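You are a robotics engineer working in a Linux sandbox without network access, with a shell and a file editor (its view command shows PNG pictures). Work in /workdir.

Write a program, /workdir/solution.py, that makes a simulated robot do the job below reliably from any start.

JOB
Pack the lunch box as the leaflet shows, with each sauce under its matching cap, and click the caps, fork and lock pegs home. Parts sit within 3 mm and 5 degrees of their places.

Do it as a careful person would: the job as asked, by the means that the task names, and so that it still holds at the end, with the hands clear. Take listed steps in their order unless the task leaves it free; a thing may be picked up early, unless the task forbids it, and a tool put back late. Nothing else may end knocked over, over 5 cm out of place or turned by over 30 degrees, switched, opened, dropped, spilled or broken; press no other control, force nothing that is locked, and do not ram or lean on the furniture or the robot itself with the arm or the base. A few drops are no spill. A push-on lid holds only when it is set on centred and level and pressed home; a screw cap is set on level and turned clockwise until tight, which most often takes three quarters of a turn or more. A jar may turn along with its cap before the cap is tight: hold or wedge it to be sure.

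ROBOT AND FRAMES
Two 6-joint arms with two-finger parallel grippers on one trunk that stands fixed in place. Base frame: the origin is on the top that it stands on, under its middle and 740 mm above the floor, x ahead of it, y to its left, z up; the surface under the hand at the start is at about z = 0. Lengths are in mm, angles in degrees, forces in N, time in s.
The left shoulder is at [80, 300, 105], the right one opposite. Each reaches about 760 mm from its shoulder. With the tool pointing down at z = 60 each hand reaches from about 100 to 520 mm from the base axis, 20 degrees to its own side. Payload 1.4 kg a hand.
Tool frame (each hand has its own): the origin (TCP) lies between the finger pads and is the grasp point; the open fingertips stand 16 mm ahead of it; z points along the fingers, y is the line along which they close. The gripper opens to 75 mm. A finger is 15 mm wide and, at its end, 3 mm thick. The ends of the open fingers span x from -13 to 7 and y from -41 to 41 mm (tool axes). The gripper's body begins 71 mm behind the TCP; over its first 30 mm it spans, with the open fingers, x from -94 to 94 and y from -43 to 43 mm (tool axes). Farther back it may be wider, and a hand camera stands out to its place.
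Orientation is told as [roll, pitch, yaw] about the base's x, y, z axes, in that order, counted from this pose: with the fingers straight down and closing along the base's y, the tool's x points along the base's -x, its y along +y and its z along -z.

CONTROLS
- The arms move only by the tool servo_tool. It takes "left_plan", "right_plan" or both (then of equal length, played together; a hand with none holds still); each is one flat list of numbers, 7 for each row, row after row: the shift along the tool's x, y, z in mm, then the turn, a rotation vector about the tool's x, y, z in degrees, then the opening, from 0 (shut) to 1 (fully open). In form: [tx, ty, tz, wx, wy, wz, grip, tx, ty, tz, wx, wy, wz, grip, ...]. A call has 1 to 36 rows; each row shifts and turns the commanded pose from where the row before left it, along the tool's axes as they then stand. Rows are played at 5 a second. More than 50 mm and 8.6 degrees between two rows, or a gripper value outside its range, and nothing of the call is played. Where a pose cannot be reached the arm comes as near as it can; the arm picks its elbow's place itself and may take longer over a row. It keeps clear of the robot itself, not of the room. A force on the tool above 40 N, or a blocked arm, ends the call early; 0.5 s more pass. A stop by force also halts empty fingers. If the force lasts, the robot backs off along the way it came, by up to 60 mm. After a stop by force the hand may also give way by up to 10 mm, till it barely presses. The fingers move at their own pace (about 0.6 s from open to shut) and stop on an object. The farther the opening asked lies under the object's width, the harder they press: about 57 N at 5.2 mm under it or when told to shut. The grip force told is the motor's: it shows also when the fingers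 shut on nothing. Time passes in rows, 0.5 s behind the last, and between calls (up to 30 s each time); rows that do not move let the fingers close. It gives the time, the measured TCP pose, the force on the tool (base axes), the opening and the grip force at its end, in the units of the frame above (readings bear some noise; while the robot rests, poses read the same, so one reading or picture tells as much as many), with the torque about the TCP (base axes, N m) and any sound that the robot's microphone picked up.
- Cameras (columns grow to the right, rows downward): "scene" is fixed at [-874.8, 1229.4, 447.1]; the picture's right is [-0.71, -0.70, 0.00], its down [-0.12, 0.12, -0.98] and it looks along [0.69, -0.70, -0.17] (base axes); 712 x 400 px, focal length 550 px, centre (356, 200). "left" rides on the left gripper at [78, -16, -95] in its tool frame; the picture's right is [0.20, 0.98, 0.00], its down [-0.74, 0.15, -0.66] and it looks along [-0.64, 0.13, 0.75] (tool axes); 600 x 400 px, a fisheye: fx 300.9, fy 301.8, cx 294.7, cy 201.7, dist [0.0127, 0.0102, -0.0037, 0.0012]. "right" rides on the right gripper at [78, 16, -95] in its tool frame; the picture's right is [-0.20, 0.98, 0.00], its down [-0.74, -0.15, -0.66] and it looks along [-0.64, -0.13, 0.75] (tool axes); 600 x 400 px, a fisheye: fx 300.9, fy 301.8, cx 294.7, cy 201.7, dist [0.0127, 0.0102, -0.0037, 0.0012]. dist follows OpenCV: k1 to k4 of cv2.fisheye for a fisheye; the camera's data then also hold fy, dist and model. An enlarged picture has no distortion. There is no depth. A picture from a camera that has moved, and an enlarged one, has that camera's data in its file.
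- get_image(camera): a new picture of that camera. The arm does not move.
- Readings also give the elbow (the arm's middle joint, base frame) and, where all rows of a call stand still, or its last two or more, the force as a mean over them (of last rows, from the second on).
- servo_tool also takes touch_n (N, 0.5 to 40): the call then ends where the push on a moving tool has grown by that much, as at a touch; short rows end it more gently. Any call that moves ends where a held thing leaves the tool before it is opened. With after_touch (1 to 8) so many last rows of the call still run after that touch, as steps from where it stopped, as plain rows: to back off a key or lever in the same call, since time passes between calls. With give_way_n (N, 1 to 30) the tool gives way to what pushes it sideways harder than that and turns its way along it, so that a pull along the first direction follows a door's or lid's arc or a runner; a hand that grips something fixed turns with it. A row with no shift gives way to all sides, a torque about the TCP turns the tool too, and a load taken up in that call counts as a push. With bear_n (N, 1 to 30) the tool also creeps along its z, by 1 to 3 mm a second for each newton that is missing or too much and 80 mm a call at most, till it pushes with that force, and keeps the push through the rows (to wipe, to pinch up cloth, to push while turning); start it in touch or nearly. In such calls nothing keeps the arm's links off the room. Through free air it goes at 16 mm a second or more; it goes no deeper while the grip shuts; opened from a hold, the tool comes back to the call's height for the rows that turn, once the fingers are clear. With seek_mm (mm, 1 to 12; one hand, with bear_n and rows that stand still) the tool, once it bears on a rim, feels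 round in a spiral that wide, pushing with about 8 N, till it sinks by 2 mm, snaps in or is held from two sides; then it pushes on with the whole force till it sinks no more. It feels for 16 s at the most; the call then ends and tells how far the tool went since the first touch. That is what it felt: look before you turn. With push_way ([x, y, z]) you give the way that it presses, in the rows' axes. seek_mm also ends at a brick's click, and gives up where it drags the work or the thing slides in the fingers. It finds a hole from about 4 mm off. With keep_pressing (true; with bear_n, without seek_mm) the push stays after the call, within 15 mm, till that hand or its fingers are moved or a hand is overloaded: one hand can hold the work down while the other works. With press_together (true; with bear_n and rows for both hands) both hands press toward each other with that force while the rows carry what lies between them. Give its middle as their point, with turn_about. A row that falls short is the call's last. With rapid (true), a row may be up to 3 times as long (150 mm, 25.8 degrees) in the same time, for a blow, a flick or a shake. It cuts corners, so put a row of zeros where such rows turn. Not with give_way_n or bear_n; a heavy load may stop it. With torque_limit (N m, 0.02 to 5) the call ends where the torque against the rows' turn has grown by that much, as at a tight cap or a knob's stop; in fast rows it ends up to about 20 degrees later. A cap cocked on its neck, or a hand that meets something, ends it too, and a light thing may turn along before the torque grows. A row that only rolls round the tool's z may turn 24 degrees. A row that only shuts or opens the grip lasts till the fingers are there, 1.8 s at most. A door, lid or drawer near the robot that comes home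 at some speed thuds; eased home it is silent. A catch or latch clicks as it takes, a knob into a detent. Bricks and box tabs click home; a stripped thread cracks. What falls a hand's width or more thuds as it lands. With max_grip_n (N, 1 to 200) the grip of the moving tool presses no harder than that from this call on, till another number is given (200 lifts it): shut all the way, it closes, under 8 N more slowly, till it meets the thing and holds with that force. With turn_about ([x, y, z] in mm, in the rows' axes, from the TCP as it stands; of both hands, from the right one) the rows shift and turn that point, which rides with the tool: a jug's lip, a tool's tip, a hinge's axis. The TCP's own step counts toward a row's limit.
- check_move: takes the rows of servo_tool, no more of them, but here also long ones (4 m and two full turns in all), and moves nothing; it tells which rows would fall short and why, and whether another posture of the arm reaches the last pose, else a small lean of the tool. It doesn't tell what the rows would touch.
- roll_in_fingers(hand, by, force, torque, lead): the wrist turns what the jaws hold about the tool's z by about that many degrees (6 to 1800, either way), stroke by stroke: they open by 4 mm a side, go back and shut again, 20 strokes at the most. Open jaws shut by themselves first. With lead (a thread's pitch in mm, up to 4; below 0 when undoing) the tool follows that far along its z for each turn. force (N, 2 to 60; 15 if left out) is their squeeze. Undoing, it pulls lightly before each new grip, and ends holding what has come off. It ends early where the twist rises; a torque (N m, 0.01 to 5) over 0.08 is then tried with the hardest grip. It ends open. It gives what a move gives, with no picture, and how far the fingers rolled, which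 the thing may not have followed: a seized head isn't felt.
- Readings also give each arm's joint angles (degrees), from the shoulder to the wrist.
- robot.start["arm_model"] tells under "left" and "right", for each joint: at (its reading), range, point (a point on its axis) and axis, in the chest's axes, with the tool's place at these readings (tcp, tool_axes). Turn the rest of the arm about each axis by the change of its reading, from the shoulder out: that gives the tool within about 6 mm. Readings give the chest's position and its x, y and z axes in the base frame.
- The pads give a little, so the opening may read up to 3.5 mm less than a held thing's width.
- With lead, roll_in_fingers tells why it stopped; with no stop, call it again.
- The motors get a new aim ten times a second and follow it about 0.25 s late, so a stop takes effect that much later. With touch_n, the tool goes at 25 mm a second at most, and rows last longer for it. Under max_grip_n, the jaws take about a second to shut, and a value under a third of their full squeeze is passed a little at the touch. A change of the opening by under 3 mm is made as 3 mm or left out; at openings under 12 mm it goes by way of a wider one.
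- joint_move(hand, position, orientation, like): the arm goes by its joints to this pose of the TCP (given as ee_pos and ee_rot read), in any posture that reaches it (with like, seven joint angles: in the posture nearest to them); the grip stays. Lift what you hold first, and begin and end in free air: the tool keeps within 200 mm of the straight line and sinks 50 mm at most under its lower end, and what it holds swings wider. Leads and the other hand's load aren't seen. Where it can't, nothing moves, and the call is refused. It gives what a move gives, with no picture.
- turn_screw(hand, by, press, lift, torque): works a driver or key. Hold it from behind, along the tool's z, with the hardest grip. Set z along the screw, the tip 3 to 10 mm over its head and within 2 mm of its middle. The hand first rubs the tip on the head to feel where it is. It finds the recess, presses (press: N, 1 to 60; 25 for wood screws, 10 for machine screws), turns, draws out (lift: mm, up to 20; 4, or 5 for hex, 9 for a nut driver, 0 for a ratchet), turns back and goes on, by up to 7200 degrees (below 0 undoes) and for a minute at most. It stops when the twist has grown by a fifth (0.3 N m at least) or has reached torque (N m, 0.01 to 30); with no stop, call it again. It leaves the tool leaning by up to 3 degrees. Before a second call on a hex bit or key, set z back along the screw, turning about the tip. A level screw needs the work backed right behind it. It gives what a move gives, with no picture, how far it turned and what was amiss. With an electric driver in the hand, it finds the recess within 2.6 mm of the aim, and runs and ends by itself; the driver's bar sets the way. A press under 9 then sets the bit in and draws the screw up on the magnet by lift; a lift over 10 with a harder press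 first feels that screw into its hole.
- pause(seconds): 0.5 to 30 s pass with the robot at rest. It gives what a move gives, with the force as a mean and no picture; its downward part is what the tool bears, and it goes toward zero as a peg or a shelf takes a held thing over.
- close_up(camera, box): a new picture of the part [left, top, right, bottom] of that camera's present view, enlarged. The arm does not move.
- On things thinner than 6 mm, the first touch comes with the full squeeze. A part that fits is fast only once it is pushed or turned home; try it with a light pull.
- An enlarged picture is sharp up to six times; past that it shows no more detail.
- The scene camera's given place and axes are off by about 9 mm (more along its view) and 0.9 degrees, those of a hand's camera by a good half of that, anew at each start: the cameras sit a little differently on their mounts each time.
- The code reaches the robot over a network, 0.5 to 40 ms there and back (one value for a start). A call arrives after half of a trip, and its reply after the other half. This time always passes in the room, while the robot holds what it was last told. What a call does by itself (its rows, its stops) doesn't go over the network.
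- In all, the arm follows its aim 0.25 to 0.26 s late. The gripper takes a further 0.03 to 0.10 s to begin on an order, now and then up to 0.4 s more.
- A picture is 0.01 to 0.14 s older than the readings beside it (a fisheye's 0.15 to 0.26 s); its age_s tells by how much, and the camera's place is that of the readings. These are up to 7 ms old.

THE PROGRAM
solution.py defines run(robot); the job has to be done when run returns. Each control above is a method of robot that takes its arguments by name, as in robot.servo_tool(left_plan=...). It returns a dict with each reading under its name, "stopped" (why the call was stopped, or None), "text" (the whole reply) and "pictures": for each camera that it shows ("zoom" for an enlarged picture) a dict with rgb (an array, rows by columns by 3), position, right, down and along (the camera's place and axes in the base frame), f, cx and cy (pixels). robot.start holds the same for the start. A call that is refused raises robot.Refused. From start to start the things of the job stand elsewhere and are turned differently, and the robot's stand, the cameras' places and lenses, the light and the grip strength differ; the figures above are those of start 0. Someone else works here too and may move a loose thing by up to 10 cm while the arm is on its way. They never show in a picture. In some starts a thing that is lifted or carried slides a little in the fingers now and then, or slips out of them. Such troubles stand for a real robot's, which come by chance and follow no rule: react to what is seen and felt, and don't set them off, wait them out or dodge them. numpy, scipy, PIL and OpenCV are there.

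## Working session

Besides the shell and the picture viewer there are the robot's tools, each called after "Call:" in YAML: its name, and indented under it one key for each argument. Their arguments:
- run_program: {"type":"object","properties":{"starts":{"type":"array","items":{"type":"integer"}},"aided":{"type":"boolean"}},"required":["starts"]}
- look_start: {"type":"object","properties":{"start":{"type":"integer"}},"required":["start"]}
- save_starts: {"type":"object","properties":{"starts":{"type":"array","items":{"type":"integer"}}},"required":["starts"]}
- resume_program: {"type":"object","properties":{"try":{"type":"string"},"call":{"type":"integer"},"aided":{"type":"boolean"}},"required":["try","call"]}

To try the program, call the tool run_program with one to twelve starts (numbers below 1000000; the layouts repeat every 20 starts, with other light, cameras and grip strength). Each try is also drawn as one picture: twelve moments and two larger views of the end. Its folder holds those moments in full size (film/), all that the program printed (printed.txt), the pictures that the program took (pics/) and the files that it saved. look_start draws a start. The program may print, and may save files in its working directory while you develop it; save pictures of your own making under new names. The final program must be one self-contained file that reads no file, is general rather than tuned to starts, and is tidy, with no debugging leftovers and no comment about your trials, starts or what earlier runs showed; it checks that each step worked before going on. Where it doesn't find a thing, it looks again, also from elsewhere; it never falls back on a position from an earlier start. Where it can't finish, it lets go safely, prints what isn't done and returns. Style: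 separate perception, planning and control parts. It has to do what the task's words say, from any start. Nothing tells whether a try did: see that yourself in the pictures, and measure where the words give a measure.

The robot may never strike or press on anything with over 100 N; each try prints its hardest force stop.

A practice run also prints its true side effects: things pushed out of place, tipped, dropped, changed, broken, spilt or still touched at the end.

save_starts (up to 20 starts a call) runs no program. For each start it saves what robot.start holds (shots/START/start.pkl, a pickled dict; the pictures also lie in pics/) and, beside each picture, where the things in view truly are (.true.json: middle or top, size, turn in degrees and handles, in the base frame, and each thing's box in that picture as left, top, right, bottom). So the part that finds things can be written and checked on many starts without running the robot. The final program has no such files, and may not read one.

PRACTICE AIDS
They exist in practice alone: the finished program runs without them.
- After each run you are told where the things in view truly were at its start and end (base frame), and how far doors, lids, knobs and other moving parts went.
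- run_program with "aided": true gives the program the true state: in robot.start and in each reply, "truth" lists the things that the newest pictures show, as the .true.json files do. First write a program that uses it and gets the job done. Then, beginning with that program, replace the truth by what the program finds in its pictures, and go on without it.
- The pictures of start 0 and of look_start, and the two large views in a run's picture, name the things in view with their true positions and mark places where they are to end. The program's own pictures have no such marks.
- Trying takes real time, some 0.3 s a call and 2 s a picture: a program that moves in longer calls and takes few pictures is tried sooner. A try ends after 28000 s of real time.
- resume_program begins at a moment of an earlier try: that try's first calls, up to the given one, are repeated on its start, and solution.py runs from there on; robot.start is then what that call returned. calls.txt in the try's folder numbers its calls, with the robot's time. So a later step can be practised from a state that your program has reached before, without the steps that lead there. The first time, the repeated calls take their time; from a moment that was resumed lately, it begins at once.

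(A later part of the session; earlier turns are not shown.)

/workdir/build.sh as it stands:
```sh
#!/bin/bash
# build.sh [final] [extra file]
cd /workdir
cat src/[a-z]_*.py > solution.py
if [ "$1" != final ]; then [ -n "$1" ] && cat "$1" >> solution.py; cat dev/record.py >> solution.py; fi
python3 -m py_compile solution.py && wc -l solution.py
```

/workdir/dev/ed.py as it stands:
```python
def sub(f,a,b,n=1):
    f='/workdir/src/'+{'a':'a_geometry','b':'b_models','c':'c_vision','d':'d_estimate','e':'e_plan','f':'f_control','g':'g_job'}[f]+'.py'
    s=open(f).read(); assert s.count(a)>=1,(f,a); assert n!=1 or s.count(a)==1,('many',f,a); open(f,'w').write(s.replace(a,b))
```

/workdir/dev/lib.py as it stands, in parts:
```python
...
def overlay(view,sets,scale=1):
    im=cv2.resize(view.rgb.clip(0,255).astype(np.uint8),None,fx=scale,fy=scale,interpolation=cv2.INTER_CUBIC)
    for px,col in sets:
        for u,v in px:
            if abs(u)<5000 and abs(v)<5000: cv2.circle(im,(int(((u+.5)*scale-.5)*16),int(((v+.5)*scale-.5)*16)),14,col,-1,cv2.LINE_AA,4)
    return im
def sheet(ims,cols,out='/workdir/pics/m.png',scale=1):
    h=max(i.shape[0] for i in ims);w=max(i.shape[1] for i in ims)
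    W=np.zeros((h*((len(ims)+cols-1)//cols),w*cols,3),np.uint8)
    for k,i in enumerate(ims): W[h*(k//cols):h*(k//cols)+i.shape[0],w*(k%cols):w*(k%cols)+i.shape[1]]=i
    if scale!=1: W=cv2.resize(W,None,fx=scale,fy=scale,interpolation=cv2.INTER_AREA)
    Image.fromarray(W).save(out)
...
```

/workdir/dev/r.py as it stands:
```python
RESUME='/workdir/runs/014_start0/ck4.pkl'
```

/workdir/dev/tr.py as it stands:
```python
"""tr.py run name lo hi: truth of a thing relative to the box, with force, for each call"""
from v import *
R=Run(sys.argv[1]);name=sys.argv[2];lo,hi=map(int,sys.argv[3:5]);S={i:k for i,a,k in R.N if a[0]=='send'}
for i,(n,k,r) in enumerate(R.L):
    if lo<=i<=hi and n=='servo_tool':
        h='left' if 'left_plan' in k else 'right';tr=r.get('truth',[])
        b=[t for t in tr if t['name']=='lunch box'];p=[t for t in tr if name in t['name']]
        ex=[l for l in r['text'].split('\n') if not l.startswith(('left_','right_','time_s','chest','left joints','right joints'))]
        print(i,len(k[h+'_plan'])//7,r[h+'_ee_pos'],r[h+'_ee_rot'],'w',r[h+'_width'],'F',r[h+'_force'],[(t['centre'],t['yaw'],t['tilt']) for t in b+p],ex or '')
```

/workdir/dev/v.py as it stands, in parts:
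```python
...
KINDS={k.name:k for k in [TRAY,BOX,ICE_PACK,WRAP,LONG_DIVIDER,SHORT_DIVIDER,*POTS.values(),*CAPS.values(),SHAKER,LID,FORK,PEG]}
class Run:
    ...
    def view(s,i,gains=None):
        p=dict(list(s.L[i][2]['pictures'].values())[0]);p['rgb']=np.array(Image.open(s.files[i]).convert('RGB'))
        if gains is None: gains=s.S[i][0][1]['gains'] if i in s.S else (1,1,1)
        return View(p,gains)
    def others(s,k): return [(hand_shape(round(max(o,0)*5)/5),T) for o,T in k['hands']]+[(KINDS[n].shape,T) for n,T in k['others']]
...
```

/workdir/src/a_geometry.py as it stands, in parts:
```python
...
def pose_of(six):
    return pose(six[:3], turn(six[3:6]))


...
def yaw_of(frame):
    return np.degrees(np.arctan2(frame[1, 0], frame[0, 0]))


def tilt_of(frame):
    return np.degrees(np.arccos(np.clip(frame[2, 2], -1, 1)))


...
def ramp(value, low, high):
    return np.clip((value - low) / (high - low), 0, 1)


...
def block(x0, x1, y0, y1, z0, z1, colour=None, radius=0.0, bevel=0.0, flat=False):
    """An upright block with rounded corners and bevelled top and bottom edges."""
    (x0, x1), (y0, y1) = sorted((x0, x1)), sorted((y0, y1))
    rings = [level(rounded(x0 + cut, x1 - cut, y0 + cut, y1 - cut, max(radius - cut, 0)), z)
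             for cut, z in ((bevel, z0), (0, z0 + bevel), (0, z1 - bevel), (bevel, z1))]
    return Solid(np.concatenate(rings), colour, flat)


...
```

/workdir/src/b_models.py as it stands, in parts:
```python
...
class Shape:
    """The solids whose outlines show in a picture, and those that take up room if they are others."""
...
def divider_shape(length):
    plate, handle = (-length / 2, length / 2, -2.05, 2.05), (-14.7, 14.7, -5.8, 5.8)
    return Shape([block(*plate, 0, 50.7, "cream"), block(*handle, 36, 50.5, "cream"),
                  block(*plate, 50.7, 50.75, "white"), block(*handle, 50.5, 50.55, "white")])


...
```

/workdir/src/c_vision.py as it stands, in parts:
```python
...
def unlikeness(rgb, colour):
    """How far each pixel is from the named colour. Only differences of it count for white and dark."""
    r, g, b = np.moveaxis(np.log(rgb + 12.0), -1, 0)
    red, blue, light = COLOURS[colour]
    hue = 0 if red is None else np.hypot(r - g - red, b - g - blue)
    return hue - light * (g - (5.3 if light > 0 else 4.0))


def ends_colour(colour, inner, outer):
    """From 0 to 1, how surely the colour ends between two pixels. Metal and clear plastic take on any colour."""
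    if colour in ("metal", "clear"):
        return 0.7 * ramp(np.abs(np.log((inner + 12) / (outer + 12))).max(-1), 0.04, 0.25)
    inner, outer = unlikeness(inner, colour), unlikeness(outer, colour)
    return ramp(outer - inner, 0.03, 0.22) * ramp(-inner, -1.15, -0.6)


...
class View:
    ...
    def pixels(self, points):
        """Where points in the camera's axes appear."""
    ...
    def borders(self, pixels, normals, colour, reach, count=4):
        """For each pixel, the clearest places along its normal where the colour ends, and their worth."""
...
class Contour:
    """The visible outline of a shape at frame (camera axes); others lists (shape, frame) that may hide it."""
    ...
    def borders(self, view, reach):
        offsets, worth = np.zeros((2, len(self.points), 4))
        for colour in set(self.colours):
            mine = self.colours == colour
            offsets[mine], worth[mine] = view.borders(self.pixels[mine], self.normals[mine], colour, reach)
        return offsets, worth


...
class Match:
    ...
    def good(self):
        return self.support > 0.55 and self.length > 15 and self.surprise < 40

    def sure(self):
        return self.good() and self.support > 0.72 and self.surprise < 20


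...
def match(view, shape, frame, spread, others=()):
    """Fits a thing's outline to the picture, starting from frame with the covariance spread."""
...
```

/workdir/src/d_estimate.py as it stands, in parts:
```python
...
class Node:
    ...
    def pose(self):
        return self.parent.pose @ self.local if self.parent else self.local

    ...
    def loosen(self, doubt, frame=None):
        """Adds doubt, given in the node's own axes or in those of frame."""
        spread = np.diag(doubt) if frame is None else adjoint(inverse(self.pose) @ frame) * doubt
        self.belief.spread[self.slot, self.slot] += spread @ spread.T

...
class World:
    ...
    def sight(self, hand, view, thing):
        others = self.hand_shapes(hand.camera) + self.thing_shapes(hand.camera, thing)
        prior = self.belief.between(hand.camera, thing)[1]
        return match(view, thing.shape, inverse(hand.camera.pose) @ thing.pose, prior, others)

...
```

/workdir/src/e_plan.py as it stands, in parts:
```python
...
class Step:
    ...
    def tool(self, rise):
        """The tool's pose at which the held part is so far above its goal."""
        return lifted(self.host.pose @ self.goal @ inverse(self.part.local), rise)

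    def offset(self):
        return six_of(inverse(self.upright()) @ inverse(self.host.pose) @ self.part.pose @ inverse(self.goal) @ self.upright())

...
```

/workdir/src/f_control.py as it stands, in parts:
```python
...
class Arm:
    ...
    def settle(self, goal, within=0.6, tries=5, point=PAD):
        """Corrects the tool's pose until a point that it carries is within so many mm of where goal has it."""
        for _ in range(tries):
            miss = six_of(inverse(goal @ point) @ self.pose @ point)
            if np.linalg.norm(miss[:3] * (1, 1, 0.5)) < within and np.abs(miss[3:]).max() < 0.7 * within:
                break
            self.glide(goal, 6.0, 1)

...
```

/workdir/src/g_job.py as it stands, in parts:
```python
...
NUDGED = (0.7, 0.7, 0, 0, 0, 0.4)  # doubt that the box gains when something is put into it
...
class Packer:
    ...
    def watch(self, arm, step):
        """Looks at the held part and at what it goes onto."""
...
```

```bash
cd /workdir/dev && export OMP_NUM_THREADS=1 && python3 tr.py 017 "short div" 166 196; python3 v.py 017 | sed -n '1,200p' | awk '$1>=160 && $1<=200'
```

```text
167 31 [288.7, 223.1, 103.9] [0.8, -10.6, -85.0] w 75.0 F [0.8, -0.9, 0.1] [([234.0, -2.0, 33.0], 90.0, 0), ([285.0, 219.0, 30.0], -88.0, 0)] 
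169 8 [283.8, 221.9, 83.4] [1.0, -11.1, -85.9] w 25.1 F [-0.7, 0.7, -0.2] [([234.0, -2.0, 33.0], 90.0, 0), ([285.0, 219.0, 30.0], -88.0, 0)] 
171 2 [283.1, 221.3, 79.9] [0.2, -10.9, -85.2] w 25.1 F [-0.8, 0.2, 0.9] [([234.0, -2.0, 33.0], 90.0, 0), ([285.0, 219.0, 30.0], -88.0, 0)] 
172 2 [284.3, 222.6, 80.3] [0.5, -10.7, -85.6] w 25.1 F [1.0, 0.7, -0.7] [([234.0, -2.0, 33.0], 90.0, 0), ([285.0, 219.0, 30.0], -88.0, 0)] 
173 4 [285.9, 222.4, 66.3] [0.6, -10.9, -85.3] w 25.1 F [0.3, -0.6, -0.1] [([234.0, -2.0, 33.0], 90.0, 0), ([285.0, 219.0, 30.0], -88.0, 0)] 
174 3 [284.9, 223.1, 61.8] [0.5, -10.8, -85.2] w 25.1 F [0.7, -0.5, 0.0] [([234.0, -2.0, 33.0], 90.0, 0), ([285.0, 219.0, 30.0], -88.0, 0)] 
175 2 [284.7, 223.1, 59.8] [0.6, -10.9, -85.1] w 11.2 F [0.3, -0.6, 0.4] [([234.0, -2.0, 33.0], 90.0, 0), ([285.0, 219.0, 30.0], -88.0, 0)] 
176 6 [284.8, 223.1, 84.0] [1.0, -11.1, -85.2] w 11.2 F [-0.2, 1.1, -0.7] [([234.0, -2.0, 33.0], 90.0, 0), ([286.0, 219.0, 54.0], -88.0, 1)] 
177 36 [271.2, 88.0, 134.8] [1.2, -10.9, -14.4] w 10.9 F [-1.3, 1.0, -0.7] [([234.0, -2.0, 33.0], 90.0, 0), ([272.0, 91.0, 95.0], -17.0, 1)] 
178 11 [268.2, 47.5, 135.1] [-0.6, -13.4, 2.5] w 10.9 F [-0.2, 1.1, -0.6] [([234.0, -2.0, 33.0], 90.0, 0), ([270.0, 50.0, 94.0], 0.0, 3)] 
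180 7 [270.3, 48.4, 135.5] [-0.8, -11.2, 3.0] w 10.9 F [-0.5, -0.2, -0.1] [([234.0, -2.0, 33.0], 90.0, 0), ([270.0, 50.0, 95.0], 0.0, 1)] 
181 2 [270.5, 48.3, 132.0] [-0.4, -11.0, 2.6] w 10.9 F [-0.2, -0.3, 1.2] [([234.0, -2.0, 33.0], 90.0, 0), ([270.0, 51.0, 91.0], 0.0, 1)] 
182 2 [270.5, 48.3, 131.9] [-0.4, -11.0, 2.6] w 10.9 F [-0.2, -0.1, 1.9] [([234.0, -2.0, 33.0], 90.0, 0), ([270.0, 51.0, 91.0], 0.0, 1)] 
184 6 [271.0, 48.8, 131.5] [-0.5, -9.6, 2.9] w 10.9 F [-0.8, 0.0, -0.2] [([234.0, -2.0, 33.0], 90.0, 0), ([270.0, 51.0, 91.0], 0.0, 0)] 
185 2 [270.8, 49.0, 131.4] [-0.5, -9.6, 2.9] w 10.9 F [-1.3, 0.8, -0.9] [([234.0, -2.0, 33.0], 90.0, 0), ([270.0, 51.0, 91.0], 0.0, 0)] 
187 4 [271.8, 48.7, 123.3] [-0.5, -8.8, 3.1] w 10.9 F [-0.5, -0.3, 0.6] [([234.0, -2.0, 33.0], 90.0, 0), ([270.0, 51.0, 83.0], 0.0, 1)] 
188 4 [271.6, 49.3, 114.7] [-0.5, -8.8, 2.7] w 10.9 F [0.2, 0.1, 0.3] [([234.0, -2.0, 33.0], 90.0, 0), ([270.0, 51.0, 74.0], 0.0, 1)] 
189 4 [271.1, 48.5, 106.8] [-0.6, -8.8, 2.6] w 10.9 F [0.4, -1.2, 0.4] [([234.0, -2.0, 33.0], 90.0, 0), ([270.0, 51.0, 66.0], 0.0, 1)] 
190 4 [270.7, 48.3, 97.6] [-0.5, -8.6, 2.6] w 10.9 F [0.0, 0.6, 0.6] [([234.0, -2.0, 33.0], 90.0, 0), ([270.0, 51.0, 57.0], 0.0, 1)] 
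191 4 [270.4, 48.1, 89.6] [-0.6, -8.6, 2.5] w 10.9 F [0.0, 0.8, 0.4] [([234.0, -2.0, 33.0], 90.0, 0), ([269.0, 51.0, 49.0], 0.0, 1)] 
192 6 [270.2, 47.8, 81.2] [-0.6, -8.6, 2.5] w 10.9 F [-0.2, -0.4, 0.1] [([234.0, -2.0, 33.0], 90.0, 0), ([269.0, 51.0, 41.0], 0.0, 1)] 
193 6 [270.0, 47.5, 72.8] [-0.6, -8.6, 2.5] w 10.9 F [-0.5, 1.1, -0.1] [([234.0, -2.0, 33.0], 90.0, 0), ([269.0, 51.0, 33.0], 0.0, 1)] 
194 6 [270.0, 47.3, 70.7] [-0.7, -8.6, 2.5] w 10.9 F [0.7, 0.2, 6.2] [([234.0, -2.0, 33.0], 90.0, 0), ([269.0, 51.0, 31.0], 0.0, 1)] 
195 9 [271.8, 49.2, 128.7] [-0.6, -8.5, 2.6] w 10.9 F [-0.2, 1.7, -0.8] [([234.0, -2.0, 33.0], 90.0, 0), ([270.0, 51.0, 88.0], 0.0, 1)] 
196 4 [271.9, 49.1, 139.2] [-0.8, -8.6, 2.6] w 10.9 F [-1.1, 1.1, 0.0] [([234.0, -2.0, 33.0], 90.0, 0), ([270.0, 51.0, 99.0], 0.0, 1)] 
166 195_left.png lunch box:1.00 long divider:0.89
168 198_left.png short divider:0.84
170 200_left.png short divider:0.78
179 210_left.png short divider:0.55 short divider:0.55 lunch box:1.00
183 214_left.png short divider:0.60 short divider:0.61 lunch box:1.00
186 217_left.png short divider:0.58 short divider:0.60 lunch box:1.00
198 230_left.png short divider:0.60 short divider:0.60 lunch box:1.00
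```

```bash
cd /workdir/dev && export OMP_NUM_THREADS=1 && python3 - <<'E'
from v import *
R=Run('017')
for i,(n,k,r) in enumerate(R.L):
    if i in (168,170,179,186):
        print(i,n,[t for t in r.get('truth',[]) if 'short' in t['name']])
for i in range(166,196):
    for n,k in R.S.get(i,[]):
        if 'short' in n or 'box' in n:
            T=k['camera']@k['frame']@pose_of(k['change'])
            print(i,n,T[:3,3].round(1),round(yaw_of(T),1),round(tilt_of(T),1),k['change'].round(1),round(k['support'],2), 'sd',np.sqrt(np.diag(k['prior'])).round(1),np.sqrt(np.diag(k['spread'])).round(1))
E
```

```text
168 get_image [{'name': 'short divider', 'centre': [285.0, 219.0, 30.0], 'size': [73.0, 12.0, 52.0], 'yaw': -88.0, 'tilt': 0, 'foot_top_z': [4.0, 56.0]}]
170 get_image [{'name': 'short divider', 'centre': [285.0, 219.0, 30.0], 'size': [73.0, 12.0, 52.0], 'yaw': -88.0, 'tilt': 0, 'foot_top_z': [4.0, 56.0]}]
179 get_image [{'name': 'short divider', 'centre': [270.0, 50.0, 94.0], 'size': [73.0, 12.0, 52.0], 'yaw': 0.0, 'tilt': 3, 'foot_top_z': [66.0, 123.0]}]
186 get_image [{'name': 'short divider', 'centre': [270.0, 51.0, 91.0], 'size': [73.0, 12.0, 52.0], 'yaw': 0.0, 'tilt': 0, 'foot_top_z': [65.0, 117.0]}]
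166 lunch box [229.8  -1.2   0.2] 89.9 0.1 [-0.3  0.   0.2 -0.1  0.1  0. ] 1.0 sd [0.9 0.9 0.5 0.1 0.1 0.4] [0.1 0.1 0.1 0.1 0.1 0.1]
168 short divider [283.  221.    4.2] -87.9 0.4 [ 0.2 -1.3  0.1  0.  -0.2 -0.2] 0.84 sd [0.8 0.8 0.6 0.3 0.3 0.2] [0.4 0.1 0.5 0.1 0.2 0.1]
170 short divider [283.9 221.3   4.3] -87.8 0.4 [ 0.1 -0.2  0.2 -0.  -0.1  0.1] 0.78 sd [0.5 0.4 0.5 0.2 0.2 0.1] [0.4 0.1 0.4 0.1 0.2 0.1]
179 short divider [266.7  51.8  72.5] -0.2 2.4 [ 0.5 -0.2 -3.4  0.3 -2.2  0. ] 0.55 sd [1.7 0.8 1.1 0.7 1.6 0.7] [0.5 0.1 0.5 0.1 0.7 0.2]
179 short divider [267.4  51.8  72.6] -0.3 4.3 [ 1.2 -0.2 -3.3  0.3 -4.1 -0.1] 0.55 sd [8.3 2.  5.1 2.1 8.2 2.1] [0.6 0.1 0.7 0.1 0.3 0.2]
179 lunch box [231.3  -0.7  -0.5] 89.9 0.0 [ 0.1 -0.6 -0.5 -0.   0.   0. ] 1.0 sd [0.8 0.8 0.6 0.2 0.2 0.2] [0.1 0.2 0.2 0.1 0.1 0.1]
183 short divider [266.1  51.8  70.3] -0.4 1.7 [ 0.5 -0.1  0.3  0.1 -1.8 -0.2] 0.6 sd [0.7 0.3 0.6 0.3 0.8 0.3] [0.4 0.1 0.4 0.1 0.3 0.2]
183 short divider [266.1  51.8  70.4] -0.5 1.9 [ 0.6 -0.1  0.3  0.1 -2.  -0.2] 0.61 sd [8.5 2.  5.  2.  8.  2. ] [0.5 0.1 0.5 0.1 0.3 0.2]
183 lunch box [231.   -0.9  -0.1] 89.8 0.1 [-0.2 -0.1 -0.1  0.   0.1 -0. ] 1.0 sd [0.3 0.3 0.3 0.1 0.1 0.1] [0.1 0.1 0.2 0.1 0.1 0.1]
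186 short divider [265.   52.3  70.2] -0.2 0.6 [ 0.1 -0.   0.   0.  -0.2 -0. ] 0.58 sd [0.7 0.3 0.5 0.3 0.6 0.3] [0.4 0.1 0.5 0.1 0.3 0.2]
186 short divider [263.7  52.   73.9] -0.3 1.4 [-1.2 -0.3  3.8  0.1 -1.1 -0.1] 0.6 sd [8.5 2.  5.  2.  8.  2. ] [0.5 0.1 0.5 0.1 0.3 0.2]
186 lunch box [230.9  -0.6  -0. ] 89.8 0.1 [ 0.   0.1 -0.1  0.   0.1 -0. ] 1.0 sd [0.2 0.3 0.3 0.1 0.1 0.1] [0.1 0.1 0.2 0.1 0.1 0.1]
```

```bash
cd /workdir/dev && export OMP_NUM_THREADS=1 && cat > sl.py <<'E'
"""sl.py run: true place of the held thing in the believed tool's axes, per call"""
from v import *
R=Run(sys.argv[1]);name=sys.argv[2];lo,hi=map(int,sys.argv[3:5]);S={i:k for i,a,k in R.N if a[0]=='send'}
for i,(n,k,r) in enumerate(R.L):
    if lo<=i<=hi and i in S:
        h='left' if 'left_plan' in k else 'right'
        p=[t for t in r.get('truth',[]) if name in t['name']]
        if not p: continue
        T=S[i]['pose'];p=p[0]
        print(i,len(k[h+'_plan'])//7,'w',r[h+'_width'],r[h+'_finger_force'],'tool',T[:3,3].round(1),'true',p['centre'],p['tilt'],'diff',(np.array(p['centre'])-T[:3,3]).round(1))
E
python3 sl.py 017 "ice" 62 80; python3 sl.py 017 "wrap" 103 116;  python3 sl.py 017 "long div" 133 146; python3 sl.py 017 "short div" 174 182
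```

```text
62 2 w 41.9 0.0 tool [407.5 375.   46.1] true [410.0, 371.0, 12.0] 0 diff [  2.5  -4.  -34.1]
63 4 w 41.9 0.1 tool [408.  374.2  31.5] true [410.0, 371.0, 12.0] 0 diff [  2.   -3.2 -19.5]
64 3 w 41.9 0.1 tool [406.8 373.5  25.3] true [410.0, 371.0, 12.0] 0 diff [  3.2  -2.5 -13.3]
65 2 w 41.9 0.0 tool [407.5 373.7  25.5] true [410.0, 371.0, 12.0] 0 diff [  2.5  -2.7 -13.5]
66 2 w 29.8 22.1 tool [407.7 373.9  25.1] true [410.0, 371.0, 12.0] 0 diff [  2.3  -2.9 -13.1]
67 6 w 29.8 22.7 tool [407.2 374.1  46.4] true [410.0, 371.0, 33.0] 0 diff [  2.8  -3.1 -13.4]
69 11 w 29.6 22.1 tool [189.6  -0.   98.2] true [193.0, -3.0, 80.0] 7 diff [  3.4  -3.  -18.2]
71 7 w 29.6 22.3 tool [189.8  -1.3 101.7] true [192.0, -4.0, 84.0] 8 diff [  2.2  -2.7 -17.7]
72 2 w 29.6 22.4 tool [190.2  -0.2 102.1] true [192.0, -3.0, 84.0] 8 diff [  1.8  -2.8 -18.1]
73 3 w 29.6 22.0 tool [190.4  -0.4  91.2] true [192.0, -2.0, 73.0] 8 diff [  1.6  -1.6 -18.2]
74 3 w 29.6 22.1 tool [191.2  -0.6  84.9] true [193.0, -3.0, 67.0] 8 diff [  1.8  -2.4 -17.9]
75 4 w 29.6 21.9 tool [190.7  -0.4  77.1] true [193.0, -2.0, 59.0] 8 diff [  2.3  -1.6 -18.1]
76 4 w 29.6 22.0 tool [191.   -0.8  67.4] true [193.0, -3.0, 49.0] 8 diff [  2.   -2.2 -18.4]
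77 3 w 29.6 21.7 tool [190.9  -1.1  60.3] true [193.0, -3.0, 42.0] 7 diff [  2.1  -1.9 -18.3]
78 6 w 29.6 21.7 tool [190.4  -1.1  51.1] true [193.0, -3.0, 33.0] 8 diff [  2.6  -1.9 -18.1]
79 4 w 29.6 22.3 tool [190.4  -0.7  41.5] true [193.0, -3.0, 24.0] 8 diff [  2.6  -2.3 -17.5]
80 2 w 29.6 22.7 tool [190.4  -0.7  41.4] true [192.0, -3.0, 24.0] 8 diff [  1.6  -2.3 -17.4]
103 2 w 47.7 0.1 tool [338.3 372.2  49.9] true [340.0, 368.0, 20.0] 0 diff [  1.7  -4.2 -29.9]
104 4 w 47.7 0.0 tool [338.1 371.3  34.5] true [340.0, 368.0, 20.0] 0 diff [  1.9  -3.3 -14.5]
105 3 w 47.7 0.1 tool [338.1 372.2  30.3] true [340.0, 368.0, 20.0] 0 diff [  1.9  -4.2 -10.3]
106 2 w 30.9 3.8 tool [337.5 371.8  28.6] true [340.0, 368.0, 20.0] 0 diff [ 2.5 -3.8 -8.6]
107 6 w 30.9 3.5 tool [337.1 371.8  51.9] true [340.0, 368.0, 43.0] 1 diff [ 2.9 -3.8 -8.9]
109 7 w 30.9 3.6 tool [189.2   1.5 101.9] true [192.0, 0.0, 93.0] 7 diff [ 2.8 -1.5 -8.9]
111 2 w 30.9 3.6 tool [189.5  -0.8  97.8] true [193.0, -3.0, 89.0] 7 diff [ 3.5 -2.2 -8.8]
112 2 w 30.9 3.9 tool [190.8  -1.1  97.4] true [194.0, -3.0, 88.0] 7 diff [ 3.2 -1.9 -9.4]
113 3 w 30.9 3.1 tool [190.7  -0.2  90.1] true [193.0, -2.0, 81.0] 7 diff [ 2.3 -1.8 -9.1]
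114 3 w 30.9 4.2 tool [190.6   0.1  79.9] true [193.0, -2.0, 71.0] 7 diff [ 2.4 -2.1 -8.9]
115 3 w 30.9 4.0 tool [191.    0.8  73.1] true [194.0, -1.0, 64.0] 7 diff [ 3.  -1.8 -9.1]
116 3 w 30.9 3.9 tool [190.7  -1.3  67.6] true [193.0, -3.0, 59.0] 7 diff [ 2.3 -1.7 -8.6]
133 2 w 33.1 0.1 tool [279.5 354.8  81.4] true [281.0, 354.0, 30.0] 0 diff [  1.5  -0.8 -51.4]
134 2 w 24.2 0.1 tool [278.  354.3  77.4] true [281.0, 354.0, 30.0] 0 diff [  3.   -0.3 -47.4]
135 2 w 24.2 0.2 tool [278.3 354.1  79.1] true [281.0, 354.0, 30.0] 0 diff [  2.7  -0.1 -49.1]
136 4 w 24.2 0.1 tool [279.6 354.8  64.1] true [281.0, 354.0, 30.0] 0 diff [  1.4  -0.8 -34.1]
137 3 w 24.2 0.1 tool [279.  354.7  58.3] true [281.0, 354.0, 30.0] 0 diff [  2.   -0.7 -28.3]
138 2 w 11.4 26.2 tool [279.  354.8  57.6] true [280.0, 354.0, 30.0] 1 diff [  1.   -0.8 -27.6]
139 6 w 11.4 25.7 tool [279.1 355.   83.8] true [281.0, 354.0, 56.0] 1 diff [  1.9  -1.  -27.8]
141 21 w 11.4 27.0 tool [224.4   1.4 131.1] true [228.0, -3.0, 104.0] 1 diff [  3.6  -4.4 -27.1]
143 2 w 11.4 26.1 tool [223.6   2.7 127. ] true [228.0, -1.0, 100.0] 1 diff [  4.4  -3.7 -27. ]
144 2 w 11.4 27.1 tool [224.5   2.2 126.9] true [229.0, -2.0, 100.0] 1 diff [  4.5  -4.2 -26.9]
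145 2 w 11.4 26.7 tool [223.2   1.8 123.1] true [227.0, -2.0, 96.0] 1 diff [  3.8  -3.8 -27.1]
146 2 w 11.4 26.3 tool [223.2   1.8 123. ] true [227.0, -2.0, 96.0] 1 diff [  3.8  -3.8 -27. ]
174 3 w 25.1 0.0 tool [283.6 224.1  59.8] true [285.0, 219.0, 30.0] 0 diff [  1.4  -5.1 -29.8]
175 2 w 11.2 25.7 tool [283.4 224.1  57.8] true [285.0, 219.0, 30.0] 0 diff [  1.6  -5.1 -27.8]
176 6 w 11.2 26.5 tool [283.4 223.9  82.1] true [286.0, 219.0, 54.0] 1 diff [  2.6  -4.9 -28.1]
178 11 w 10.9 28.4 tool [263.4  52.2 131.6] true [270.0, 50.0, 94.0] 3 diff [  6.6  -2.2 -37.6]
180 7 w 10.9 28.4 tool [264.4  52.2 132.7] true [270.0, 50.0, 95.0] 1 diff [  5.6  -2.2 -37.7]
181 2 w 10.9 28.0 tool [264.8  52.2 129.2] true [270.0, 51.0, 91.0] 1 diff [  5.2  -1.2 -38.2]
182 2 w 10.9 28.4 tool [264.8  52.2 129.1] true [270.0, 51.0, 91.0] 1 diff [  5.2  -1.2 -38.1]
```

```bash
cd /workdir/dev && export OMP_NUM_THREADS=1 && python3 - <<'E'
from v import *
R=Run('017')
i=186;v=R.view(i);n,k=R.S[i][0]
ims=[]
sc=5
def crop(im): return im[130*sc:330*sc,230*sc:390*sc]
raw=cv2.resize(np.array(Image.open(R.files[i]).convert('RGB')),None,fx=sc,fy=sc,interpolation=cv2.INTER_CUBIC)
ims.append(crop(np.clip((raw/255.)**0.7*255,0,255).astype(np.uint8)))
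for dz in (-5.2,):
    c=Contour(v,KINDS[n].shape,k['frame']@pose((0,0,dz)),R.others(k))
    o,wt=c.borders(v,3);ok=((abs(o)<2.5*np.hypot(.3,.12*c.scale)[:,None])&(wt>.15)).any(1)
    print(ok.mean())
    ims.append(crop(overlay(v,[(c.pixels[~ok],(255,0,255)),(c.pixels[ok],(255,255,0))],sc)))
sheet(ims,2)
E
```

```text
0.40476190476190477
```

View /workdir/pics/m.png

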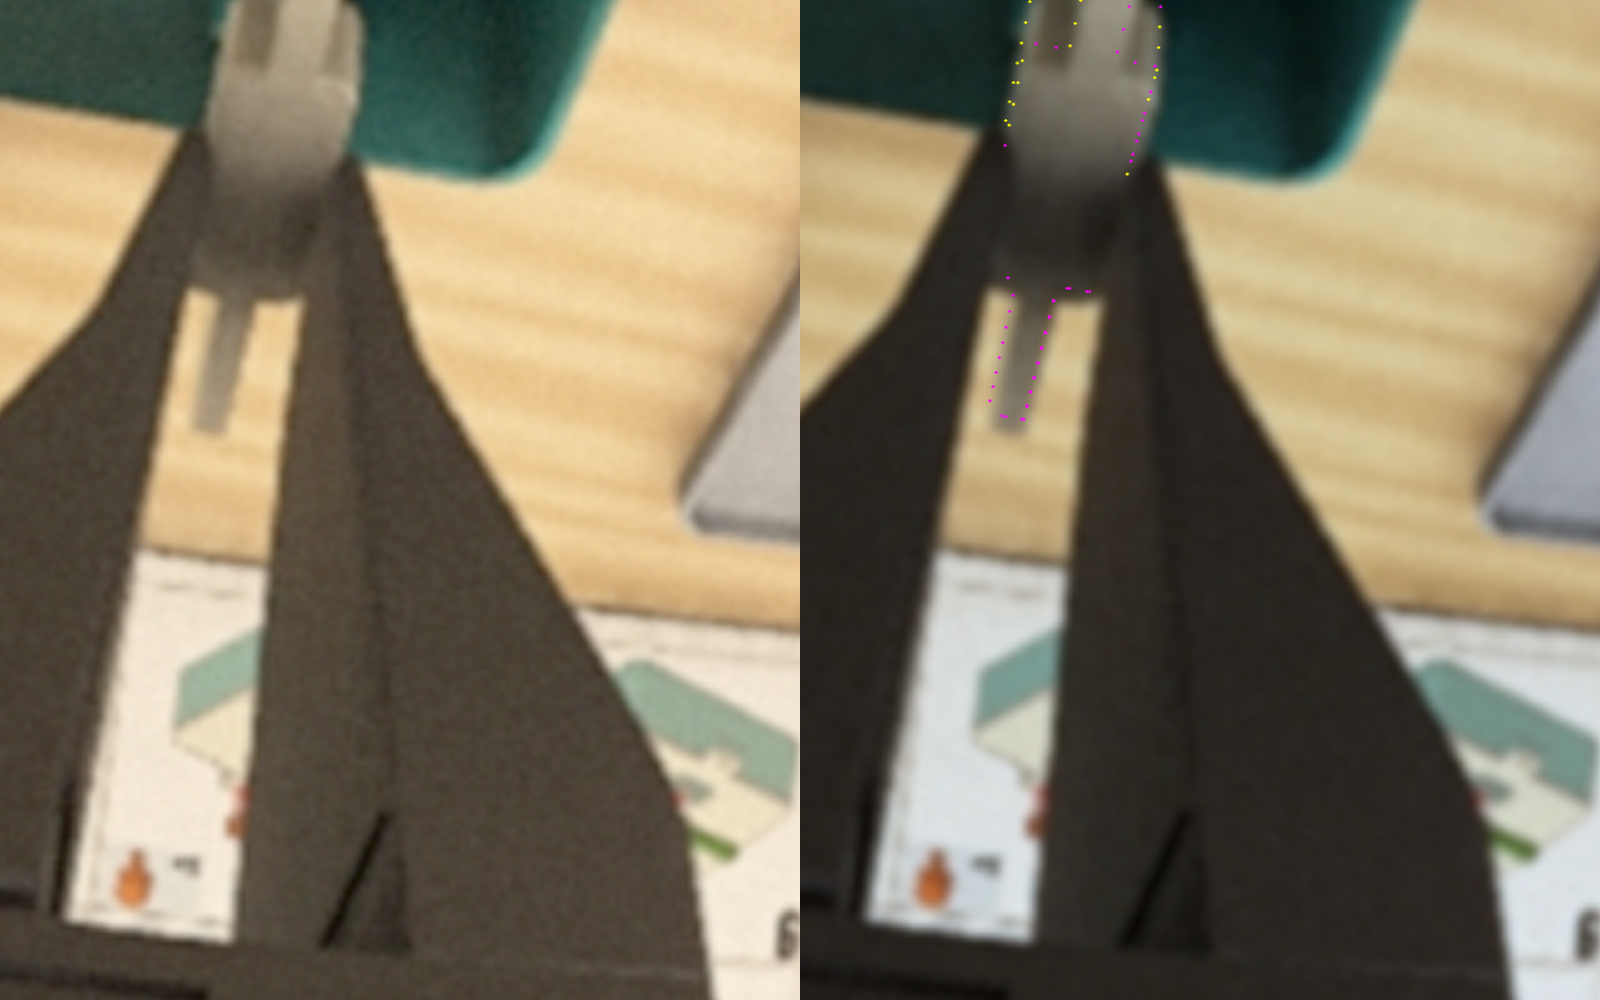

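```bash
cd /workdir/dev && export OMP_NUM_THREADS=1 && cat lib.py | head -40 && python3 - <<'E'
from ed import sub
sub('c','''    if colour in ("metal", "clear"):
        return 0.7 * ramp(np.abs(np.log((inner + 12) / (outer + 12))).max(-1), 0.04, 0.25)
''','''    if colour in ("metal", "clear"):
        return 0.7 * ramp(np.abs(np.log((inner + 12) / (outer + 12))).max(-1), 0.04, 0.25)
    if colour == "shaded":
        neutral = ramp(-unlikeness(inner, "grey"), -0.6, -0.35)
        return np.maximum(ends_colour("cream", inner, outer), neutral * ends_colour("clear", inner, outer))
''')
sub('b','''def divider_shape(length):
    plate, handle = (-length / 2, length / 2, -2.05, 2.05), (-14.7, 14.7, -5.8, 5.8)
    return Shape([block(*plate, 0, 50.7, "cream"), block(*handle, 36, 50.5, "cream"),
                  block(*plate, 50.7, 50.75, "white"), block(*handle, 50.5, 50.55, "white")])
''','''def divider_shape(length, held=False):
    plate, handle = (-length / 2, length / 2, -2.05, 2.05), (-14.7, 14.7, -5.8, 5.8)
    if held:
        return Shape([block(*plate, 0, 50.7, "shaded"), block(*handle, 36, 50.5, "shaded")])
    return Shape([block(*plate, 0, 50.7, "cream"), block(*handle, 36, 50.5, "cream"),
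                  block(*plate, 50.7, 50.75, "white"), block(*handle, 50.5, 50.55, "white")])
''')
sub('b','divider_shape(182), 180, ("white", 45))','divider_shape(182), 180, ("white", 45), in_hand=divider_shape(182, True))')
sub('b','divider_shape(73), 180, ("white", 45))','divider_shape(73), 180, ("white", 45), in_hand=divider_shape(73, True))')
sub('b','squeezed=wrap_shape','in_hand=wrap_shape')
sub('b','squeezed: Shape = None  # its shape in the fingers, if it is soft','in_hand: Shape = None  # how it looks in the fingers, if they squeeze or shade it')
sub('d','self.kind.squeezed','self.kind.in_hand')
E
cd .. && ./build.sh && cd dev && cat > h.py <<'E'
"""h.py run name [idx...]: re-match logged sightings of a held thing with the wide prior; compares with truth"""
from v import *
R=Run(sys.argv[1]);name=sys.argv[2];ids=[int(x) for x in sys.argv[3:]] or sorted(R.S)
ims=[]
for i in ids:
    e=[e for e in R.S[i] if name in e[0] and e[1]['held']]
    if not e: continue
    n,k=e[0];v=R.view(i);K=KINDS[n];sh=K.in_hand or K.shape
    tr=[t for t in R.L[i][2].get('truth',[]) if name.split()[0] in t['name']]
    out=[]
    for P in (k['prior'],k['prior']+np.diag([6,1,6,2,6,2])**2):
        m=match(v,sh,k['frame'],P,R.others(k));T=k['camera']@k['frame']@pose_of(m.change)
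        out.append(f"{m.support:.2f} {m.change.round(1)} z {T[2,3]:.1f} tilt {tilt_of(T):.1f}")
    print(i,*out,'| true',[(t['centre'][2]-t['size'][2]/2,t['tilt']) for t in tr])
    c=Contour(v,sh,k['frame']@pose_of(m.change),R.others(k));o,wt=c.borders(v,3);ok=((abs(o)<2.5*np.hypot(.3,.12*c.scale)[:,None])&(wt>.15)).any(1)
    ims.append(overlay(v,[(c.pixels[~ok],(255,0,255)),(c.pixels[ok],(255,255,0))],3)[:840,600:1200])
if len(sys.argv)>3: sheet(ims,min(3,len(ims)))
E
python3 h.py 017 "short div" | head -8; python3 h.py 017 "long div"; python3 h.py 014 "short div"; python3 h.py 017 "short div" 179 186
```

```text
import sys,pickle,json,time,glob
for _f in sorted(glob.glob('/workdir/src/[a-z]_*.py')):
    exec(compile(open(_f).read(),_f,'exec'))
from PIL import Image
from scipy.optimize import least_squares
np.set_printoptions(precision=2,suppress=True,linewidth=200)
def overlay(view,sets,scale=1):
    im=cv2.resize(view.rgb.clip(0,255).astype(np.uint8),None,fx=scale,fy=scale,interpolation=cv2.INTER_CUBIC)
    for px,col in sets:
        for u,v in px:
            if abs(u)<5000 and abs(v)<5000: cv2.circle(im,(int(((u+.5)*scale-.5)*16),int(((v+.5)*scale-.5)*16)),14,col,-1,cv2.LINE_AA,4)
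    return im
def sheet(ims,cols,out='/workdir/pics/m.png',scale=1):
    h=max(i.shape[0] for i in ims);w=max(i.shape[1] for i in ims)
    W=np.zeros((h*((len(ims)+cols-1)//cols),w*cols,3),np.uint8)
    for k,i in enumerate(ims): W[h*(k//cols):h*(k//cols)+i.shape[0],w*(k%cols):w*(k%cols)+i.shape[1]]=i
    if scale!=1: W=cv2.resize(W,None,fx=scale,fy=scale,interpolation=cv2.INTER_AREA)
    Image.fromarray(W).save(out)
def show(view,solids,T,others=(),scale=1):
    c=Contour(view,solids,T,others)
    if not len(c.points): return overlay(view,[],scale)
    o,w=c.borders(view,3);ok=((abs(o)<2.5*np.hypot(.3,.12*c.scale)[:,None])&(w>.15)).any(1)
    return overlay(view,[(c.pixels[~ok],(255,0,255)),(c.pixels[ok],(255,255,0))],scale)
def shape_rates(view,c,S,S2,T):
    """pixel shift of contour c when solids S become S2 (same corner order)"""
    out=np.zeros(len(c.points));S=S.looks;S2=S2.looks
    for i,(a,b) in enumerate(zip(S,S2)):
        m=c.owners==i
        if not m.any() or np.allclose(a.corners,b.corners): continue
        if not hasattr(c,'loc'): c.loc={}
        if i not in c.loc:
            A,B=a.corners[a.edges[:,0]],a.corners[a.edges[:,1]];P=c.points[m][:,None]
            t=(((P-A)*(B-A)).sum(2)/((B-A)**2).sum(1)).clip(0,1)
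            e=np.linalg.norm(A+t[...,None]*(B-A)-P,axis=2).argmin(1);c.loc[i]=(a.edges[e],t[np.arange(len(e)),e][:,None])
        e,t=c.loc[i]
        Q=b.corners[e[:,0]]*(1-t)+b.corners[e[:,1]]*t
        out[m]=((view.pixels(carry(T,Q))-c.pixels[m])*c.normals[m]).sum(1)
    return out
def bundle(V,model,d,free,reaches=(6,4,3,3),sig={},verbose=True):
    """V: dicts with view, id (shared pose), T via poses[id] @ v.get('L'); prior (T0, cov); others(v)"""
1701 solution.py
179 0.89 [ 0.3 -0.2 -3.   0.1 -2.1  0.1] z 72.9 tilt 2.3 0.91 [ 2.9  0.1 -6.9  0.1 -4.5  0. ] z 69.0 tilt 4.7 | true [(68.0, 3)]
183 0.90 [ 0.1 -0.   0.5  0.  -0.5 -0. ] z 70.6 tilt 0.5 0.92 [ 2.3  0.2 -3.9 -0.1 -2.1  0. ] z 66.1 tilt 2.0 | true [(65.0, 1)]
186 0.86 [-0.2  0.   0.5 -0.   0.4  0.1] z 70.6 tilt 0.1 0.92 [ 1.7  0.3 -4.3 -0.2 -0.2  0.2] z 65.8 tilt 0.5 | true [(65.0, 0)]
198 0.88 [-0.3  0.   0.8 -0.   0.3  0.1] z 77.4 tilt 0.4 0.89 [ 1.6  0.3 -4.1 -0.1 -0.5  0.2] z 72.5 tilt 0.5 | true [(72.0, 1)]
206 0.86 [-0.3  0.  -0.4 -0.1  0.6  0.1] z 70.6 tilt 0.7 0.93 [ 1.6  0.3 -5.  -0.2  0.1  0.2] z 66.0 tilt 0.3 | true [(65.0, 1)]
212 0.84 [-0.1  0.  -0.1 -0.1  0.6  0.2] z 70.1 tilt 0.7 0.93 [ 1.7  0.3 -4.4 -0.2  0.1  0.3] z 65.7 tilt 0.3 | true [(65.0, 1)]
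218 0.82 [ 0.   0.1  0.1 -0.1  0.5  0.2] z 70.2 tilt 0.7 0.92 [ 1.8  0.4 -4.2 -0.2 -0.1  0.3] z 65.9 tilt 0.2 | true [(65.0, 1)]
230 0.86 [-0.1  0.1  0.4 -0.   0.5  0.2] z 75.5 tilt 0.6 0.92 [ 1.7  0.4 -4.  -0.1 -0.1  0.3] z 71.2 tilt 0.9 | true [(71.0, 1)]
142 0.97 [ 1.5 -0.5  0.8 -0.7 -0.6 -0.2] z 77.9 tilt 1.1 0.97 [ 3.2 -0.5 -0.2 -0.8 -1.  -0.2] z 76.9 tilt 1.4 | true [(78.0, 1)]
147 0.94 [ 0.3  0.   0.1 -0.  -0.   0. ] z 70.0 tilt 0.4 0.96 [ 0.8 -0.2  2.  -0.  -0.3 -0. ] z 71.9 tilt 0.5 | true [(70.0, 1)]
153 0.97 [ 0.8 -0.1  0.8 -0.  -0.6 -0.1] z 72.2 tilt 0.7 0.97 [ 0.4 -0.1  1.2  0.  -0.3 -0.1] z 72.5 tilt 0.3 | true [(71.0, 0)]
172 0.87 [-0.5  0.4  1.6  0.4  0.   0. ] z 78.4 tilt 0.5 0.92 [-1.8  0.5  1.   0.2  4.4  0.2] z 77.8 tilt 4.2 | true [(78.0, 1)]
178 0.92 [-0.4  0.4  1.6  0.5 -0.3  0. ] z 70.0 tilt 0.7 0.93 [-0.7  0.4  2.   0.5 -0.6 -0. ] z 70.4 tilt 0.9 | true [(69.0, 1)]
185 0.93 [-0.4 -0.1  1.5 -0.  -0.6  0. ] z 71.0 tilt 0.5 0.93 [-0.9 -0.2  2.  -0.1 -0.8  0. ] z 71.5 tilt 0.7 | true [(71.0, 0)]
179 0.89 [ 0.3 -0.2 -3.   0.1 -2.1  0.1] z 72.9 tilt 2.3 0.91 [ 2.9  0.1 -6.9  0.1 -4.5  0. ] z 69.0 tilt 4.7 | true [(68.0, 3)]
186 0.86 [-0.2  0.   0.5 -0.   0.4  0.1] z 70.6 tilt 0.1 0.92 [ 1.7  0.3 -4.3 -0.2 -0.2  0.2] z 65.8 tilt 0.5 | true [(65.0, 0)]
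```

View /workdir/pics/m.png

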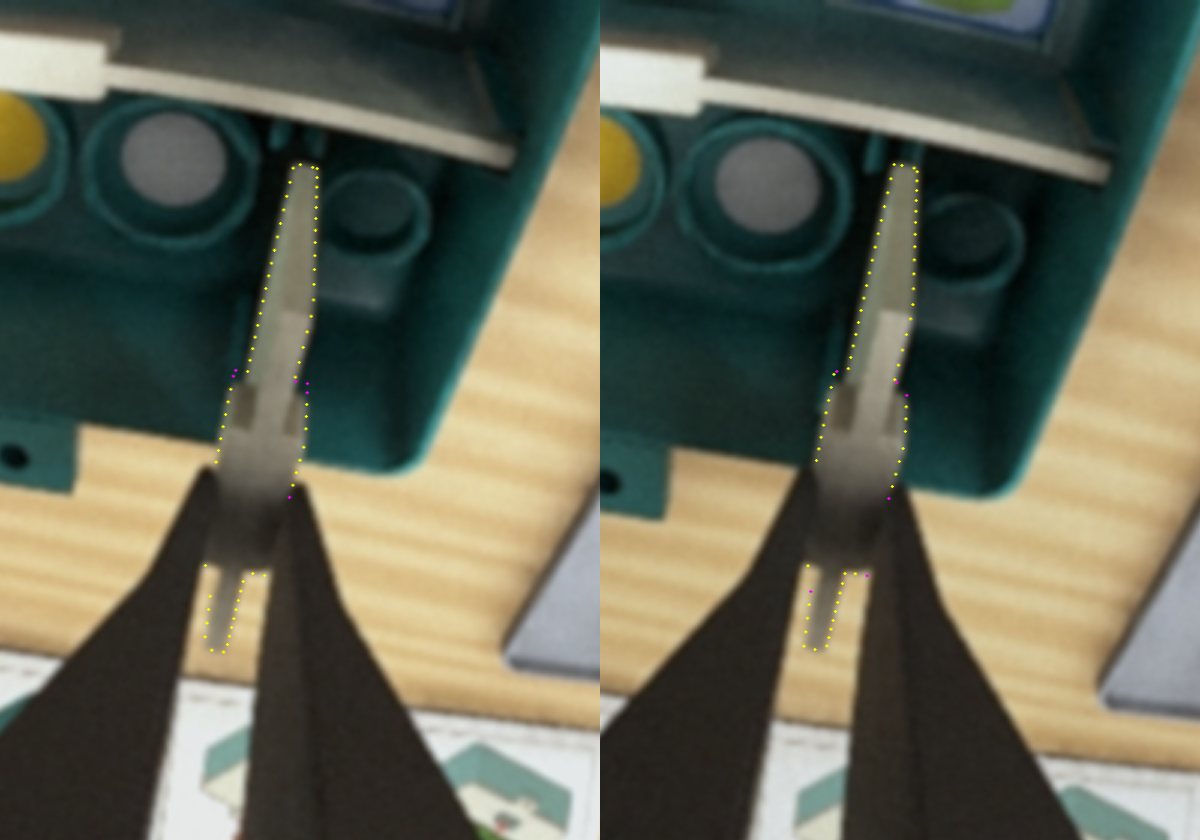

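```bash
cd /workdir/dev && export OMP_NUM_THREADS=1 && python3 - <<'E'
from ed import sub
sub('c','''    def sure(self):
        return self.good() and self.support > 0.72 and self.surprise < 20
''','''    def sure(self):
        return self.good() and self.support > 0.72 and self.surprise < 20

    def evidence(self, prior):
        """The log-likelihood of what was seen, had the pose's covariance been prior."""
        inv = np.linalg.inv
        information, pull = inv(self.spread) - inv(self.prior), inv(self.spread) @ self.change
        return 0.5 * (pull @ inv(information + inv(prior)) @ pull - np.linalg.slogdet(np.eye(6) + prior @ information)[1])

    def beats(self, other):
        """Whether this match, made with more doubt than the other, explains the picture clearly better."""
        likelier = self.good() and self.evidence(self.prior) > self.evidence(other.prior) + 2.5
        return self.good() and self.support > other.support + (-0.02 if likelier else 0.1)
''')
sub('d','''        """Updates a thing that is about where it is expected; failing that, tries with the doubt shaken."""''',
'''        """Updates a thing that is about where it is expected, or, if that fits better, off by the doubt shaken."""''')
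sub('d','''        if shaken is not None and not found.sure():
            thing.loosen(*shaken)
            again = self.sight(hand, view, thing)
            if again.good() and again.support > found.support + 0.1:
''','''        if shaken is not None:
            thing.loosen(*shaken)
            again = self.sight(hand, view, thing)
            if again.beats(found):
''')
sub('g','SLID = (5, 1, 5, 2, 8, 2)','SLID = (3, 0.7, 7, 1.5, 4, 1.5)')
sub('g','''        if step.offset()[2] > (step.guide - 1 if step.push else 2):
            self.box.loosen(NUDGED)
            raise''','''        entered = max(step.guide - 3.5, 2.5)
        if step.offset()[2] > entered:
            self.box.loosen(NUDGED)
            self.watch(arm, step)
        if step.offset()[2] > entered:
            raise''')
sub('e','return 10 + max([carry','return 14 + max([carry')
sub('g','arm.settle(step.tool(clear - 2), 1.0','arm.settle(step.tool(clear - 6), 1.0')
sub('g','''for thing in self.world.others(*held)]), 76) + below''','''for thing in self.world.others(*held)]), 80) + below''')
E
cd .. && echo "RESUME='/workdir/runs/017_start0/ck3.pkl'" > dev/r.py && ./build.sh dev/r.py
```

```text
1716 solution.py
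```

Call:
resume_program:
  try: "017_start0"
  call: 166
  aided: true

```text
start 0: the program ran to its end; ended at 594 s after 166 calls; force stops 0; side effects: none; picture: runs/018_start0/film.png
truly, at the start (base frame, mm): lunch box middle [342.0, 25.0, 33.0], turned 97.0 degrees; ice pack middle [410.0, 371.0, 12.0], turned -88.0 degrees; rolled lettuce wrap middle [340.0, 368.0, 20.0], turned -88.0 degrees; long divider middle [281.0, 354.0, 30.0], turned -88.0 degrees; short divider middle [285.0, 219.0, 30.0], turned -88.0 degrees; ketchup pot middle [226.0, 347.0, 26.0], turned -88.0 degrees; mustard pot middle [228.0, 277.0, 26.0], turned -88.0 degrees; mayo pot middle [223.0, 417.0, 26.0], turned -88.0 degrees; mini shaker middle [229.0, 207.0, 29.0], turned -88.0 degrees; lunch box lid middle [359.0, -229.0, 20.0], turned -92.0 degrees; red pot cap middle [294.0, -372.0, 10.0], turned -92.0 degrees; yellow pot cap middle [430.0, -376.0, 10.0], turned -92.0 degrees; white pot cap middle [362.0, -374.0, 10.0], turned -92.0 degrees; lunch fork middle [236.0, -216.0, 17.0], turned -92.0 degrees; lock peg middle [415.0, 224.0, 19.0], turned -88.0 degrees; lock peg middle [350.0, 221.0, 19.0], turned -88.0 degrees
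truly, at the end (base frame, mm): lunch box middle [234.0, -2.0, 33.0], turned 90.0 degrees; ice pack middle [193.0, -2.0, 12.0], turned 90.0 degrees; rolled lettuce wrap middle [192.0, -3.0, 36.0], turned -90.0 degrees; long divider middle [229.0, -3.0, 30.0], turned 90.0 degrees; short divider middle [268.0, 51.0, 30.0], turned 0.0 degrees; ketchup pot middle [270.0, -71.0, 26.0], turned 122.0 degrees; mustard pot middle [148.0, 291.0, 22.0], turned -99.0 degrees; mayo pot middle [223.0, 417.0, 26.0], turned -88.0 degrees; lunch box lid middle [359.0, -229.0, 20.0], turned -92.0 degrees; red pot cap middle [294.0, -372.0, 10.0], turned -92.0 degrees; yellow pot cap middle [430.0, -376.0, 10.0], turned -92.0 degrees; white pot cap middle [362.0, -374.0, 10.0], turned -92.0 degrees; lunch fork middle [236.0, -216.0, 17.0], turned -92.0 degrees; lock peg middle [415.0, 224.0, 19.0], turned -88.0 degrees; lock peg middle [350.0, 221.0, 19.0], turned -88.0 degrees; second lunch tray middle [338.0, -266.0, 7.0], turned -92.0 degrees
[3 @call 0 cpu 1] short divider: merit 1.44 yaw -88 lean 12 miss [-0.4  0.5 -0.5  0.1 -0.1 -0.1] width 11.2 27.1
   see 0.92/136 1.00/415 1.00 chg [ 2.2  0.  -6.6  0.  -1.4  0.1] off [ 1.3  0.9 70.3 -0.2 -1.6 -0.1] sd [0.6 0.2 0.6 0.2 0.5 0.2]
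   see 0.93/136 1.00/420 1.00 chg [-0.   0.   0.   0.   0.2  0. ] off [ 0.5  0.3 66.5  0.1  0.1  0.1] sd [0.5 0.2 0.5 0.2 0.4 0.1]
   down [-0.3  0.3  2.9 -0.1  0.  -0.1] [-0.2, 0.4, 5.2] 0
   set 0.94/243 [-0.1  0.2  0.1 -0.  -1.  -0.2]
[4 @call 29 cpu 2] ketchup pot: merit 0.98 yaw 60 lean 19 miss [-0.2 -0.5 -0.4  0.1 -0.4  0. ] width 34.7 14.4
   see 0.89/90 0.96/317 0.96 chg [-0.5 -0.6 -0.4 -0.2  0.3 -0.1] off [ 1.9 -2.  77.3 -0.5  0.  -0.1] sd [0.3 0.4 0.4 0.3 0.3 0.7]
   see 0.99/101 0.98/355 0.98 chg [-0.  -0.1  0.1 -0.   0.   0.1] off [ 0.8  0.2 14.4 -0.1 -0.1 -0.1] sd [0.2 0.4 0.3 0.2 0.2 0.7]
   see 0.99/101 0.99/354 0.99 chg [-0.  -0.1  0.1 -0.   0.   0.1] off [ 0.3 -0.5 14.  -0.2  0.   0.2] sd [0.2 0.3 0.3 0.2 0.2 0.7]
   down [-0.1  0.5  0.1  0.3  0.1 -0. ] [0.1, 0.3, 0.7] 0
   set 0.97/112 [ 0.3  0.4  0.3 -0.2  0.2  0. ]
[5 @call 64 cpu 4] mustard pot: merit 1.39 yaw 60 lean 18 miss [ 0.3 -0.2  1.  -0.  -0.1  0. ] width 34.9 12.1
Trying again: stopped in row 9 (left hand): the held thing left the tool; the commanded pose is now the measured one
Trying again: the mustard pot was not found
Trying again: the mustard pot was not found
Trying again: the mustard pot was not found
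Trying again: the mustard pot was not found
Traceback (most recent call last):
  File "solution.py", line 1713, in run
    try: (_resume if RESUME else _run)(Recorder(robot))
         ~~~~~~~~~~~~~~~~~~~~~~~~~~~~~^^^^^^^^^^^^^^^^^
  File "solution.py", line 1710, in _resume
    packer.work()
    ~~~~~~~~~~~^^
  File "solution.py", line 1630, in work
    self.carry_out(step)
    ~~~~~~~~~~~~~~^^^^^^
  File "solution.py", line 1702, in carry_out
    return _carry_out(self, step)
  File "solution.py", line 1647, in carry_out
    raise Trouble(f"the {part.name} is not in its place")
<run_path>.Trouble: the mustard pot is not in its place
```

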